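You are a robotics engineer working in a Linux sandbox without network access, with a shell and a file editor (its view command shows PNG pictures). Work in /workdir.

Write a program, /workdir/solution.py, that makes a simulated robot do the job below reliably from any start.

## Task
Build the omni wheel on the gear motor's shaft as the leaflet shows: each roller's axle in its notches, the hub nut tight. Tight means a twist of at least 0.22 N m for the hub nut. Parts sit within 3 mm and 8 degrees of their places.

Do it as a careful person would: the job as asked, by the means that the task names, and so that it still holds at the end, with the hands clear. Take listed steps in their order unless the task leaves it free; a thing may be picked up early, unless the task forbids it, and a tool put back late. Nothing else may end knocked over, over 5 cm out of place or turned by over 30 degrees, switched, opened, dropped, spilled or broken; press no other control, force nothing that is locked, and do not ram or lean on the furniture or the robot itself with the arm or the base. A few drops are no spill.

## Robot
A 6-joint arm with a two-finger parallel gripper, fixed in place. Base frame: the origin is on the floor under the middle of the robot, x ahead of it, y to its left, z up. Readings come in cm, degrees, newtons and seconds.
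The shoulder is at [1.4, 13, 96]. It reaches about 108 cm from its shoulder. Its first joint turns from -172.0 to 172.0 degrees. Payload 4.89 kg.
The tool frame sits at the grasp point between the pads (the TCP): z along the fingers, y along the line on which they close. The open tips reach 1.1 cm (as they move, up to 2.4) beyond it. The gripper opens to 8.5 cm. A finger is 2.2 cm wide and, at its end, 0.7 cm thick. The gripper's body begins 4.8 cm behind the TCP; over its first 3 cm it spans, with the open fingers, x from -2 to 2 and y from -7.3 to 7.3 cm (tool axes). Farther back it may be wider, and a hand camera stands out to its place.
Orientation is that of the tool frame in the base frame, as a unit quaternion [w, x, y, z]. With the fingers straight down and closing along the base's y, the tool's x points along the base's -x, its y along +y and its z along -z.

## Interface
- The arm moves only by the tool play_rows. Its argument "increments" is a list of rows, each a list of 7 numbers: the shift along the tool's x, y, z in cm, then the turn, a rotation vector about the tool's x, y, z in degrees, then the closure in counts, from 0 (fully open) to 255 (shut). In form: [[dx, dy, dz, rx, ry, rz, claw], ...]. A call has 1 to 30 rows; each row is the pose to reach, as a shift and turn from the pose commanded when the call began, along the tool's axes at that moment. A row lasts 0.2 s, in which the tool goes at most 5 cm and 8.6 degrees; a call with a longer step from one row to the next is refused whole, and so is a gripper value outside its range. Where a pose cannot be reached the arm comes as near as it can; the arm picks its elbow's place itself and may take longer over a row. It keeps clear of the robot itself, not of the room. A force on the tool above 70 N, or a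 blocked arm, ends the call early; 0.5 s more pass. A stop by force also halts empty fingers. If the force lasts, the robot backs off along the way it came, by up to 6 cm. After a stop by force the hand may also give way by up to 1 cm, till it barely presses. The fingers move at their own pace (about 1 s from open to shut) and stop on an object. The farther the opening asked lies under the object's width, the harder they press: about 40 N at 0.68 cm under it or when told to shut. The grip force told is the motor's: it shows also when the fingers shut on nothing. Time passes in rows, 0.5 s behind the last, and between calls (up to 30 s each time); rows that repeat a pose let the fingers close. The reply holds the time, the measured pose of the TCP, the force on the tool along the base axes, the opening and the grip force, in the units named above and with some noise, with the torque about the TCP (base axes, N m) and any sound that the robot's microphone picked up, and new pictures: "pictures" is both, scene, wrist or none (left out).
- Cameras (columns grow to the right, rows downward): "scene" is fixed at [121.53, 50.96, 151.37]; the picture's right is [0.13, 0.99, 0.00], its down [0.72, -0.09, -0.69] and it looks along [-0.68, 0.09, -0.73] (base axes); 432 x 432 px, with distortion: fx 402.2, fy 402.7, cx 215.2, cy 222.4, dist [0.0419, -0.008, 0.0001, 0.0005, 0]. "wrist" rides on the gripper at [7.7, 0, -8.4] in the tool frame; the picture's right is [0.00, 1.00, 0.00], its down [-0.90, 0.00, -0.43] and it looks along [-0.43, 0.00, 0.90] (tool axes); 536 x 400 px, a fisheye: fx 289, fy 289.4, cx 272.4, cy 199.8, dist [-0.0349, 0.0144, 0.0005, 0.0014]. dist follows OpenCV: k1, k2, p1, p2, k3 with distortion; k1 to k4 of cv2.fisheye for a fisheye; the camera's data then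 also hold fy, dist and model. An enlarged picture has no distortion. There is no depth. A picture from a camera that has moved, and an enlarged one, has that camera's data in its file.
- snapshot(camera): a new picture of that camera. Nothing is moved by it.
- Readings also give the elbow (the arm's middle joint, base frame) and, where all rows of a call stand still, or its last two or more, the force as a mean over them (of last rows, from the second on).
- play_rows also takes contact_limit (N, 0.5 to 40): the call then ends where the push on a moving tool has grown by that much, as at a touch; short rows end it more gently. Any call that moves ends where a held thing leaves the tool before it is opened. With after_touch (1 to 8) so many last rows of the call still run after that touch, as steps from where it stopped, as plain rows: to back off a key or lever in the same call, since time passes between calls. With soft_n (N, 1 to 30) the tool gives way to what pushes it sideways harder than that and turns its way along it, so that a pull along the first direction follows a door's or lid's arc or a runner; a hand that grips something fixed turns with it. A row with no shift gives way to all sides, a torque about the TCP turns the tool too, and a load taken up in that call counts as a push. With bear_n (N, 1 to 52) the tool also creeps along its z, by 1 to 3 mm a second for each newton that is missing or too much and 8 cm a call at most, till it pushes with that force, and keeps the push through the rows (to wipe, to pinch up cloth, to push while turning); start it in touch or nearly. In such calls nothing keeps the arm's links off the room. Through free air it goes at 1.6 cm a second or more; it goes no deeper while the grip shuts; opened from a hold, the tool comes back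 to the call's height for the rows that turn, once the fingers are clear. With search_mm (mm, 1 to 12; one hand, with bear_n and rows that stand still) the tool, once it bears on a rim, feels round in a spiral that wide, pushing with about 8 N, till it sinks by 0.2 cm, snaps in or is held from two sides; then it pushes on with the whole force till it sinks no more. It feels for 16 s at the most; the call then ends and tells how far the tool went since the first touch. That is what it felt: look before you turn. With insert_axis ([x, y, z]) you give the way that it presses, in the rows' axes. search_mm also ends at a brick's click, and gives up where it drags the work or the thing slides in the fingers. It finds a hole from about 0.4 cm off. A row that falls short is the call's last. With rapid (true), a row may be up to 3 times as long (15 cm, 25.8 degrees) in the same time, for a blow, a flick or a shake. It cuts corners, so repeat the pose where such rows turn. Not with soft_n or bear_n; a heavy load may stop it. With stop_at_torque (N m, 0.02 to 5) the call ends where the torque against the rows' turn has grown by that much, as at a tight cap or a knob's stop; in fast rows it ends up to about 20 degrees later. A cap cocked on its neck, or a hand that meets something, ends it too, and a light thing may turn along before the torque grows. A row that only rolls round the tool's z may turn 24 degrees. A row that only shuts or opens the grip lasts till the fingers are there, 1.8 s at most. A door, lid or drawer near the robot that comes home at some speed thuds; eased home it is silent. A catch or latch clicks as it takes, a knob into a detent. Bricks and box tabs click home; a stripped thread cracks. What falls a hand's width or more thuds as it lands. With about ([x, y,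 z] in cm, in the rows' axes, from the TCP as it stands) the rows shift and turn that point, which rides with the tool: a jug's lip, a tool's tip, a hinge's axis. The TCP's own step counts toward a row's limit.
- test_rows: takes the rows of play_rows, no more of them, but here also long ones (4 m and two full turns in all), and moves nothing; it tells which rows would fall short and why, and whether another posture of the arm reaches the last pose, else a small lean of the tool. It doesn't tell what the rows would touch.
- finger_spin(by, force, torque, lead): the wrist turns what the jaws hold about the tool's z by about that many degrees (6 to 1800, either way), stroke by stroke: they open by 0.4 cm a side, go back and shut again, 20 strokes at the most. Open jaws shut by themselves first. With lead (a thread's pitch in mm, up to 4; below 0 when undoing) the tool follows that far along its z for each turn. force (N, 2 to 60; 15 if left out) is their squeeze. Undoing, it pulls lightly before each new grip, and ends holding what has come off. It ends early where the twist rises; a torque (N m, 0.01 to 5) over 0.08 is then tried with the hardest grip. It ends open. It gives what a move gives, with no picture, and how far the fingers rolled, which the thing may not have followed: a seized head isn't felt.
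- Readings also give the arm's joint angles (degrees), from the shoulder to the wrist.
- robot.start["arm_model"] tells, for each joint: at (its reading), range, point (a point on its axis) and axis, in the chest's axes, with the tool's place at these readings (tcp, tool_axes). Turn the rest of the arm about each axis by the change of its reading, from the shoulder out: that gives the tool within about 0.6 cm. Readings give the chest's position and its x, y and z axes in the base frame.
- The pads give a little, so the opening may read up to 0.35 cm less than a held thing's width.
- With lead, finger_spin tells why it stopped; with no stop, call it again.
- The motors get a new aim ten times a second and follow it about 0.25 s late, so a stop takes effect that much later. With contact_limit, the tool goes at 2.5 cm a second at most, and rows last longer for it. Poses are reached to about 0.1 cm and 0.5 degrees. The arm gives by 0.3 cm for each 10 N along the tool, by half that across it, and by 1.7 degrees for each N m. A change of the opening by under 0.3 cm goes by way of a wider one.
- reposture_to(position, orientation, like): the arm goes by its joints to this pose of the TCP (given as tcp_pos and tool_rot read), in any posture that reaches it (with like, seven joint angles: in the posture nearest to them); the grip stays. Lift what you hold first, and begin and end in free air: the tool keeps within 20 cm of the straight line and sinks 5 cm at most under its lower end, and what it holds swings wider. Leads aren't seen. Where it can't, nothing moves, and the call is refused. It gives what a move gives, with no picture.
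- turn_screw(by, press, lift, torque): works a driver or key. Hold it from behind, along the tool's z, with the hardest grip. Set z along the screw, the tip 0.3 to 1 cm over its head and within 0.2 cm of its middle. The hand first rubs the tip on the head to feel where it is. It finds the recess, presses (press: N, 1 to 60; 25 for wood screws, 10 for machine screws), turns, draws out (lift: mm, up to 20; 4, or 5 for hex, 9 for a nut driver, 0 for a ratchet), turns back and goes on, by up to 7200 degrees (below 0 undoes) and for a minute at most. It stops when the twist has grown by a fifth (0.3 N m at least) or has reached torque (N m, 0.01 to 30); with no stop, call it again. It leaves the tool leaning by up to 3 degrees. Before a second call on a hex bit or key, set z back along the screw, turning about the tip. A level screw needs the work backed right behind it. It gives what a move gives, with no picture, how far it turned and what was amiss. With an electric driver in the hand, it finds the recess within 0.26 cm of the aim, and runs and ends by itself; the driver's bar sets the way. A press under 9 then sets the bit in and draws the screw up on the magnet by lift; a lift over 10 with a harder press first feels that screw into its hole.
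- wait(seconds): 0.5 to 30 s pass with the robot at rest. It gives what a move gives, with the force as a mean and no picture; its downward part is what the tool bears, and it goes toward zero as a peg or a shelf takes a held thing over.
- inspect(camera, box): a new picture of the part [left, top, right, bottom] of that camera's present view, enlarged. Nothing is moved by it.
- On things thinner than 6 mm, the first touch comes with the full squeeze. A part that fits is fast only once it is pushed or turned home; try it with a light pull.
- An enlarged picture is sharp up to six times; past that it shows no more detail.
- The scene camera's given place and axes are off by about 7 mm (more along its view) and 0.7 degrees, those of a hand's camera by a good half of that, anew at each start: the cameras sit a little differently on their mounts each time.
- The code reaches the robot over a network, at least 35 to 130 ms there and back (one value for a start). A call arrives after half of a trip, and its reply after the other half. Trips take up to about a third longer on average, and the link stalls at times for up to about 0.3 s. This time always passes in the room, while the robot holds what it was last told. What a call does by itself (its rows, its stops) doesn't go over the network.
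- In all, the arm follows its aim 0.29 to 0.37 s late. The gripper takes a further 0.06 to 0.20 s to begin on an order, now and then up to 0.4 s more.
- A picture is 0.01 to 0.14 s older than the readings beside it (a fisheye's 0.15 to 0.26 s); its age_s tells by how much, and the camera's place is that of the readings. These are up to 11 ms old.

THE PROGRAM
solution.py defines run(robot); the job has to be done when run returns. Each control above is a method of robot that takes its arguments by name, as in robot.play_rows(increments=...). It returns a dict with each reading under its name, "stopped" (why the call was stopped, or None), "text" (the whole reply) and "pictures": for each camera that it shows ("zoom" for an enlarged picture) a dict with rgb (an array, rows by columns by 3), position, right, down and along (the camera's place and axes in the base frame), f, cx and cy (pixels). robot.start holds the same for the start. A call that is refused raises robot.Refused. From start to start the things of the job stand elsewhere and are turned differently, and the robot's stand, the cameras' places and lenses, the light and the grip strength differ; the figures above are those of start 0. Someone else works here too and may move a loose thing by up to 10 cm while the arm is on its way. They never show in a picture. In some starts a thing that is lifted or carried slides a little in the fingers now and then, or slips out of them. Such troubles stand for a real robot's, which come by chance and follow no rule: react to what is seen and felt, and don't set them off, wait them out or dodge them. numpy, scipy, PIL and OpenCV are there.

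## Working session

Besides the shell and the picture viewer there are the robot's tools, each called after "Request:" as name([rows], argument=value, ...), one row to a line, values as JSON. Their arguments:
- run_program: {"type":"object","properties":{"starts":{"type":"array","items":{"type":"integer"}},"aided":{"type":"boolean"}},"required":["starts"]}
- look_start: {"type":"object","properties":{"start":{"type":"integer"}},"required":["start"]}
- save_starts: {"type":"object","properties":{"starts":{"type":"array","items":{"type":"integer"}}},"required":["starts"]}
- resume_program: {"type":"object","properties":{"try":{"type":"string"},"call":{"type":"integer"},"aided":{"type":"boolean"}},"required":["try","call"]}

Start 0 reads:
time_s: 0.0
tcp_pos: [36.1, 24.87, 109.55]
tool_rot: [0.0, 0.0, 1.0, 0.0]
ft_force: [0.6, 0.3, -0.1]
wrist_torque: [0.02, -0.02, 0.0]
width: 8.54
grip_force: 0.1
joint angles: [19.5, -17.0, 0.0, 111.2, 94.2, 90.0, 19.5]
elbow: [-5.52, -3.68, 136.91]
chest position: [0.0, -0.01, 95.99]
chest axes: [[1.0, 0.0, 0.0], [0.0, 1.0, 0.0], [0.0, 0.0, 1.0]]
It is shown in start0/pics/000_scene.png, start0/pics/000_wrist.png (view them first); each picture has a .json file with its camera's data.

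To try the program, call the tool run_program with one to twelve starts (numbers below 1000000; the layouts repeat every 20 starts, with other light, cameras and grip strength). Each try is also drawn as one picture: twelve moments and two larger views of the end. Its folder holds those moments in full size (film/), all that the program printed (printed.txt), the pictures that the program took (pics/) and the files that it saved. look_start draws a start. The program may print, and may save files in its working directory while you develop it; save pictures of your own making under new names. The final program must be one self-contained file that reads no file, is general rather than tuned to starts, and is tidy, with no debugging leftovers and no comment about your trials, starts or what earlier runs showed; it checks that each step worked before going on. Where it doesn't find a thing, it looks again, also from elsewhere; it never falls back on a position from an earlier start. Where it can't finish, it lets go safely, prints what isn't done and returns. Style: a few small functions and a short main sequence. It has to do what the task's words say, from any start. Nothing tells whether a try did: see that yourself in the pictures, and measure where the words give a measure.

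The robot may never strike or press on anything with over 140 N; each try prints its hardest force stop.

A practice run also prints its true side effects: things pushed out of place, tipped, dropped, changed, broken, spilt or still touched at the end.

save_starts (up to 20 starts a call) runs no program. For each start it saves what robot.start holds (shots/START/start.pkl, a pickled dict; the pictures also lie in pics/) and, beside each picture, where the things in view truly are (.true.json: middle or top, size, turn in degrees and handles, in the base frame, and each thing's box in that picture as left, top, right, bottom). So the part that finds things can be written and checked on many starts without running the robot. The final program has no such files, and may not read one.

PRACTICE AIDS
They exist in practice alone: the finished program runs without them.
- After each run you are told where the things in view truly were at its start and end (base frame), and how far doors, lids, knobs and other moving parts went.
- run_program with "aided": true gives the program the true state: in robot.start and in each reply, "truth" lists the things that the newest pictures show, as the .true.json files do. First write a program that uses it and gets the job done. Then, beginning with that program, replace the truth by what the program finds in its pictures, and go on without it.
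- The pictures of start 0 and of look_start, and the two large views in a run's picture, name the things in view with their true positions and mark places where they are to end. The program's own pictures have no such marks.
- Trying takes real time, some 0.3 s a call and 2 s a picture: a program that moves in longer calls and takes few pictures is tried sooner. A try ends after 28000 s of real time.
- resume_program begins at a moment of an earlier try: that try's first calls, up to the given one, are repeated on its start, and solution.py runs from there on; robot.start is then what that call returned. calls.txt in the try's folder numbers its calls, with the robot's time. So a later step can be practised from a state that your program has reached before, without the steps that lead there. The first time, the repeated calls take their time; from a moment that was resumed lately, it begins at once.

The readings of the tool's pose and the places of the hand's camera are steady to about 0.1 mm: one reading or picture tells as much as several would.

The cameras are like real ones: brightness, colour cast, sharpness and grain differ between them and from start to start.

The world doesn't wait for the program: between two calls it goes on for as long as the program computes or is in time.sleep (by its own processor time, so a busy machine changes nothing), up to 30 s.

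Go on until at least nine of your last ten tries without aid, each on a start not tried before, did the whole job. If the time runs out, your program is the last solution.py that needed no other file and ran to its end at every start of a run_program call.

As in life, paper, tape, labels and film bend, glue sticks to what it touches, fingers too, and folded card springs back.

```bash
cd /workdir; ls -laR . | head -50; cat start0/pics/*.json; nproc; free -g; python3 -c "import cv2, scipy, numpy; print(cv2.__version__, scipy.__version__, numpy.__version__)"
```

```text
.:
total 16
drwxr-xr-x  4 agent agent 4096 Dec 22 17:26 .
drwxr-xr-x 22 root  root  4096 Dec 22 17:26 ..
drwxr-xr-x  2 agent agent 4096 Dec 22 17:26 pics
drwxr-xr-x  3 agent agent 4096 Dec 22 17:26 start0

./pics:
total 8
drwxr-xr-x 2 agent agent 4096 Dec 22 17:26 .
drwxr-xr-x 4 agent agent 4096 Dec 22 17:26 ..

./start0:
total 12
drwxr-xr-x 3 agent agent 4096 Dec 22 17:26 .
drwxr-xr-x 4 agent agent 4096 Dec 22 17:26 ..
drwxr-xr-x 2 agent agent 4096 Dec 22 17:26 pics

./start0/pics:
total 552
drwxr-xr-x 2 agent agent   4096 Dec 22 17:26 .
drwxr-xr-x 3 agent agent   4096 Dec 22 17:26 ..
-rw-r--r-- 1 agent agent    273 Jan  1  1970 000_scene.json
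-rw-r--r-- 1 agent agent 270470 Jan  1  1970 000_scene.png
-rw-r--r-- 1 agent agent    267 Jan  1  1970 000_wrist.json
-rw-r--r-- 1 agent agent 273667 Jan  1  1970 000_wrist.png
{"position": [121.53, 50.96, 151.37], "right": [0.1277, 0.9918, 0.0], "down": [0.7194, -0.0926, -0.6883], "along": [-0.6827, 0.0879, -0.7254], "f": 402.2, "cx": 215.2, "cy": 222.4, "fy": 402.7, "dist": [0.0419, -0.008, 0.0001, 0.0005, 0], "model": "radial", "age_s": 0.044}{"position": [28.41, 24.87, 117.95], "right": [-0.0004, 1.0, 0.0004], "down": [0.903, 0.0002, 0.4297], "along": [0.4297, 0.0005, -0.903], "f": 289.0, "cx": 272.4, "cy": 199.8, "fy": 289.4, "dist": [-0.0349, 0.0144, 0.0005, 0.0014], "model": "fisheye", "age_s": 0.185}2
               total        used        free      shared  buff/cache   available
Mem:               3           0           3           0           0           3
Swap:              0           0           0
4.12.0 1.16.1 2.3.5
```

View /workdir/start0/pics/000_scene.png

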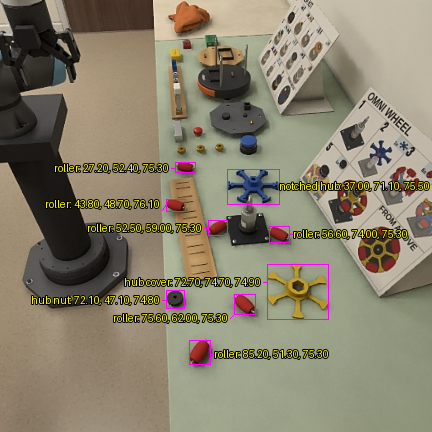

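View /workdir/start0/pics/000_wrist.png

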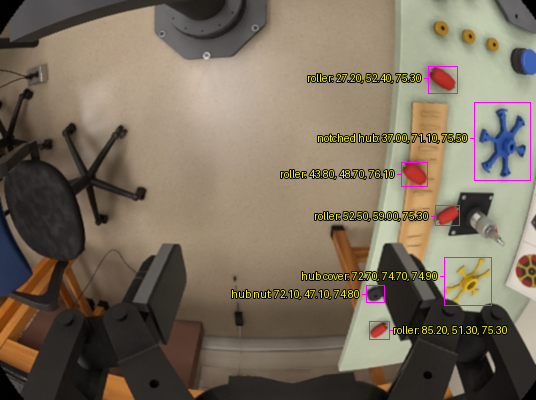

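Request:
save_starts(starts=[0,1,2,3,4,5,6,7,8,9,10,11,12,13,14,15,16,17,18,19])

```text
shots/0: start.pkl, pics/000_scene.true.json, pics/000_wrist.true.json
shots/1: start.pkl, pics/000_scene.true.json, pics/000_wrist.true.json
shots/2: start.pkl, pics/000_scene.true.json, pics/000_wrist.true.json
shots/3: start.pkl, pics/000_scene.true.json, pics/000_wrist.true.json
shots/4: start.pkl, pics/000_scene.true.json, pics/000_wrist.true.json
shots/5: start.pkl, pics/000_scene.true.json, pics/000_wrist.true.json
shots/6: start.pkl, pics/000_scene.true.json, pics/000_wrist.true.json
shots/7: start.pkl, pics/000_scene.true.json, pics/000_wrist.true.json
shots/8: start.pkl, pics/000_scene.true.json, pics/000_wrist.true.json
shots/9: start.pkl, pics/000_scene.true.json, pics/000_wrist.true.json
shots/10: start.pkl, pics/000_scene.true.json, pics/000_wrist.true.json
shots/11: start.pkl, pics/000_scene.true.json, pics/000_wrist.true.json
shots/12: start.pkl, pics/000_scene.true.json, pics/000_wrist.true.json
shots/13: start.pkl, pics/000_scene.true.json, pics/000_wrist.true.json
shots/14: start.pkl, pics/000_scene.true.json, pics/000_wrist.true.json
shots/15: start.pkl, pics/000_scene.true.json, pics/000_wrist.true.json
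shots/16: start.pkl, pics/000_scene.true.json, pics/000_wrist.true.json
shots/17: start.pkl, pics/000_scene.true.json, pics/000_wrist.true.json
shots/18: start.pkl, pics/000_scene.true.json, pics/000_wrist.true.json
shots/19: start.pkl, pics/000_scene.true.json, pics/000_wrist.true.json
```

```bash
cd /workdir; cat shots/0/pics/000_scene.true.json; echo; python3 -c "
import pickle
d=pickle.load(open('shots/0/start.pkl','rb'))
for k,v in d.items():
    if k=='pictures':
        for c,p in v.items(): print(c,{a:(b if a!='rgb' else b.shape) for a,b in p.items()})
    else: print(k,v)
"; ls shots/0/pics; pip list 2>/dev/null
```

```text
{"time_s": 0.0, "things": [{"name": "notched hub", "centre": [37.0, 71.1, 75.5], "size": [13.5, 14.4, 3.0], "yaw": -128.0, "tilt": 0, "foot_top_z": [74.0, 77.0], "box": [227, 169, 279, 204]}, {"name": "hub cover", "centre": [72.7, 74.7, 74.9], "size": [13.3, 14.3, 1.9], "yaw": -103.0, "tilt": 0, "foot_top_z": [74.0, 75.9], "box": [267, 264, 328, 319]}, {"name": "roller", "centre": [52.5, 59.0, 75.3], "size": [2.6, 5.8, 2.6], "yaw": -148.0, "tilt": 0, "foot_top_z": [74.0, 76.6], "box": [208, 220, 227, 235]}, {"name": "roller", "centre": [43.8, 48.7, 76.1], "size": [2.6, 5.8, 2.6], "yaw": -30.0, "tilt": 0, "foot_top_z": [74.8, 77.4], "box": [166, 199, 185, 211]}, {"name": "roller", "centre": [27.2, 52.4, 75.3], "size": [2.6, 5.8, 2.6], "yaw": -21.0, "tilt": 0, "foot_top_z": [74.0, 76.6], "box": [175, 162, 195, 172]}, {"name": "roller", "centre": [75.6, 62.0, 75.3], "size": [2.6, 5.8, 2.6], "yaw": -54.0, "tilt": 0, "foot_top_z": [74.0, 76.6], "box": [234, 294, 255, 314]}, {"name": "roller", "centre": [56.6, 74.0, 75.3], "size": [2.6, 5.8, 2.6], "yaw": -42.0, "tilt": 0, "foot_top_z": [74.0, 76.6], "box": [269, 226, 289, 242]}, {"name": "roller",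 "centre": [85.2, 51.3, 75.3], "size": [2.6, 5.8, 2.6], "yaw": 52.0, "tilt": 0, "foot_top_z": [74.0, 76.6], "box": [189, 340, 210, 364]}, {"name": "hub nut", "centre": [72.1, 47.1, 74.8], "size": [3.6, 3.6, 1.6], "yaw": -109.0, "tilt": 0, "foot_top_z": [74.0, 75.6], "box": [166, 290, 184, 308]}]}
stopped None
text time_s: 0.0
tcp_pos: [36.1, 24.87, 109.55]
tool_rot: [0.0, 0.0, 1.0, 0.0]
ft_force: [0.6, 0.3, -0.1]
wrist_torque: [0.02, -0.02, 0.0]
width: 8.54
grip_force: 0.1
joint angles: [19.5, -17.0, 0.0, 111.2, 94.2, 90.0, 19.5]
elbow: [-5.52, -3.68, 136.91]
chest position: [0.0, -0.01, 95.99]
chest axes: [[1.0, 0.0, 0.0], [0.0, 1.0, 0.0], [0.0, 0.0, 1.0]]
time_s 0.0
tcp_pos [36.1, 24.87, 109.55]
tool_rot [0.0, 0.0, 1.0, 0.0]
ft_force [0.6, 0.3, -0.1]
wrist_torque [0.02, -0.02, 0.0]
width 8.54
grip_force 0.1
joint angles [19.5, -17.0, 0.0, 111.2, 94.2, 90.0, 19.5]
elbow [-5.52, -3.68, 136.91]
chest position [0.0, -0.01, 95.99]
chest axes [[1.0, 0.0, 0.0], [0.0, 1.0, 0.0], [0.0, 0.0, 1.0]]
scene {'position': array([121.53,  50.96, 151.37]), 'right': array([0.1277, 0.9918, 0.    ]), 'down': array([ 0.7194, -0.0926, -0.6883]), 'along': array([-0.6827,  0.0879, -0.7254]), 'f': 402.2, 'cx': 215.2, 'cy': 222.4, 'fy': 402.7, 'dist': array([ 0.0419, -0.008 ,  0.0001,  0.0005,  0.    ]), 'model': 'radial', 'age_s': 0.044, 'rgb': (432, 432, 3)}
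wrist {'position': array([ 28.41,  24.87, 117.95]), 'right': array([-4.e-04,  1.e+00,  4.e-04]), 'down': array([9.030e-01, 2.000e-04, 4.297e-01]), 'along': array([ 4.297e-01,  5.000e-04, -9.030e-01]), 'f': 289.0, 'cx': 272.4, 'cy': 199.8, 'fy': 289.4, 'dist': array([-0.0349,  0.0144,  0.0005,  0.0014]), 'model': 'fisheye', 'age_s': 0.185, 'rgb': (400, 536, 3)}
arm_model {'at': [19.47, -17.0, 0.0, 111.23, 94.24, 90.0, 19.46], 'range': [[-170.0, 170.0], [-95.0, 112.0], [0.0, 0.0], [2.0, 164.0], [-66.0, 273.0], [-170.0, 170.0], [-175.0, 175.0]], 'point': [[6.0, 0.0, 0.0], [1.4, 13.01, 0.0], [1.4, 13.01, 0.0], [-5.95, -3.48, 40.64], [30.91, 9.55, 37.75], [26.68, 21.52, 37.75], [36.11, 24.85, 27.75]], 'axis': [[0.0, 0.0, 1.0], [-0.3333, 0.9428, 0.0], [0.0, 0.0, 0.0], [-0.3333, 0.9428, 0.0], [0.3333, -0.9428, 0.0], [-0.9428, -0.3333, 0.0], [0.0, 0.0, -1.0]], 'slides': [False, False, False, False, False, False, False], 'tcp': [36.11, 24.85, 13.54], 'tool_axes': [[-1.0, 0.0, 0.0], [0.0, 1.0, 0.0], [0.0, 0.0, -1.0]]}
000_scene.json
000_scene.png
000_scene.true.json
000_wrist.json
000_wrist.png
000_wrist.true.json
```

```bash
cd /workdir; mkdir -p v; python3 -c "
import pickle,numpy as np,cv2
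for g in range(2):
  ims=[pickle.load(open(f'shots/{i}/start.pkl','rb'))['pictures']['scene']['rgb'] for i in range(g*10,g*10+10)]
  ims+= [ims[0]*0]*2
  im=np.vstack([np.hstack(ims[r*4:r*4+4]) for r in range(3)])
  cv2.imwrite(f'v/sc{g}.png',im[...,::-1])
"
```

```text
(no output)
```

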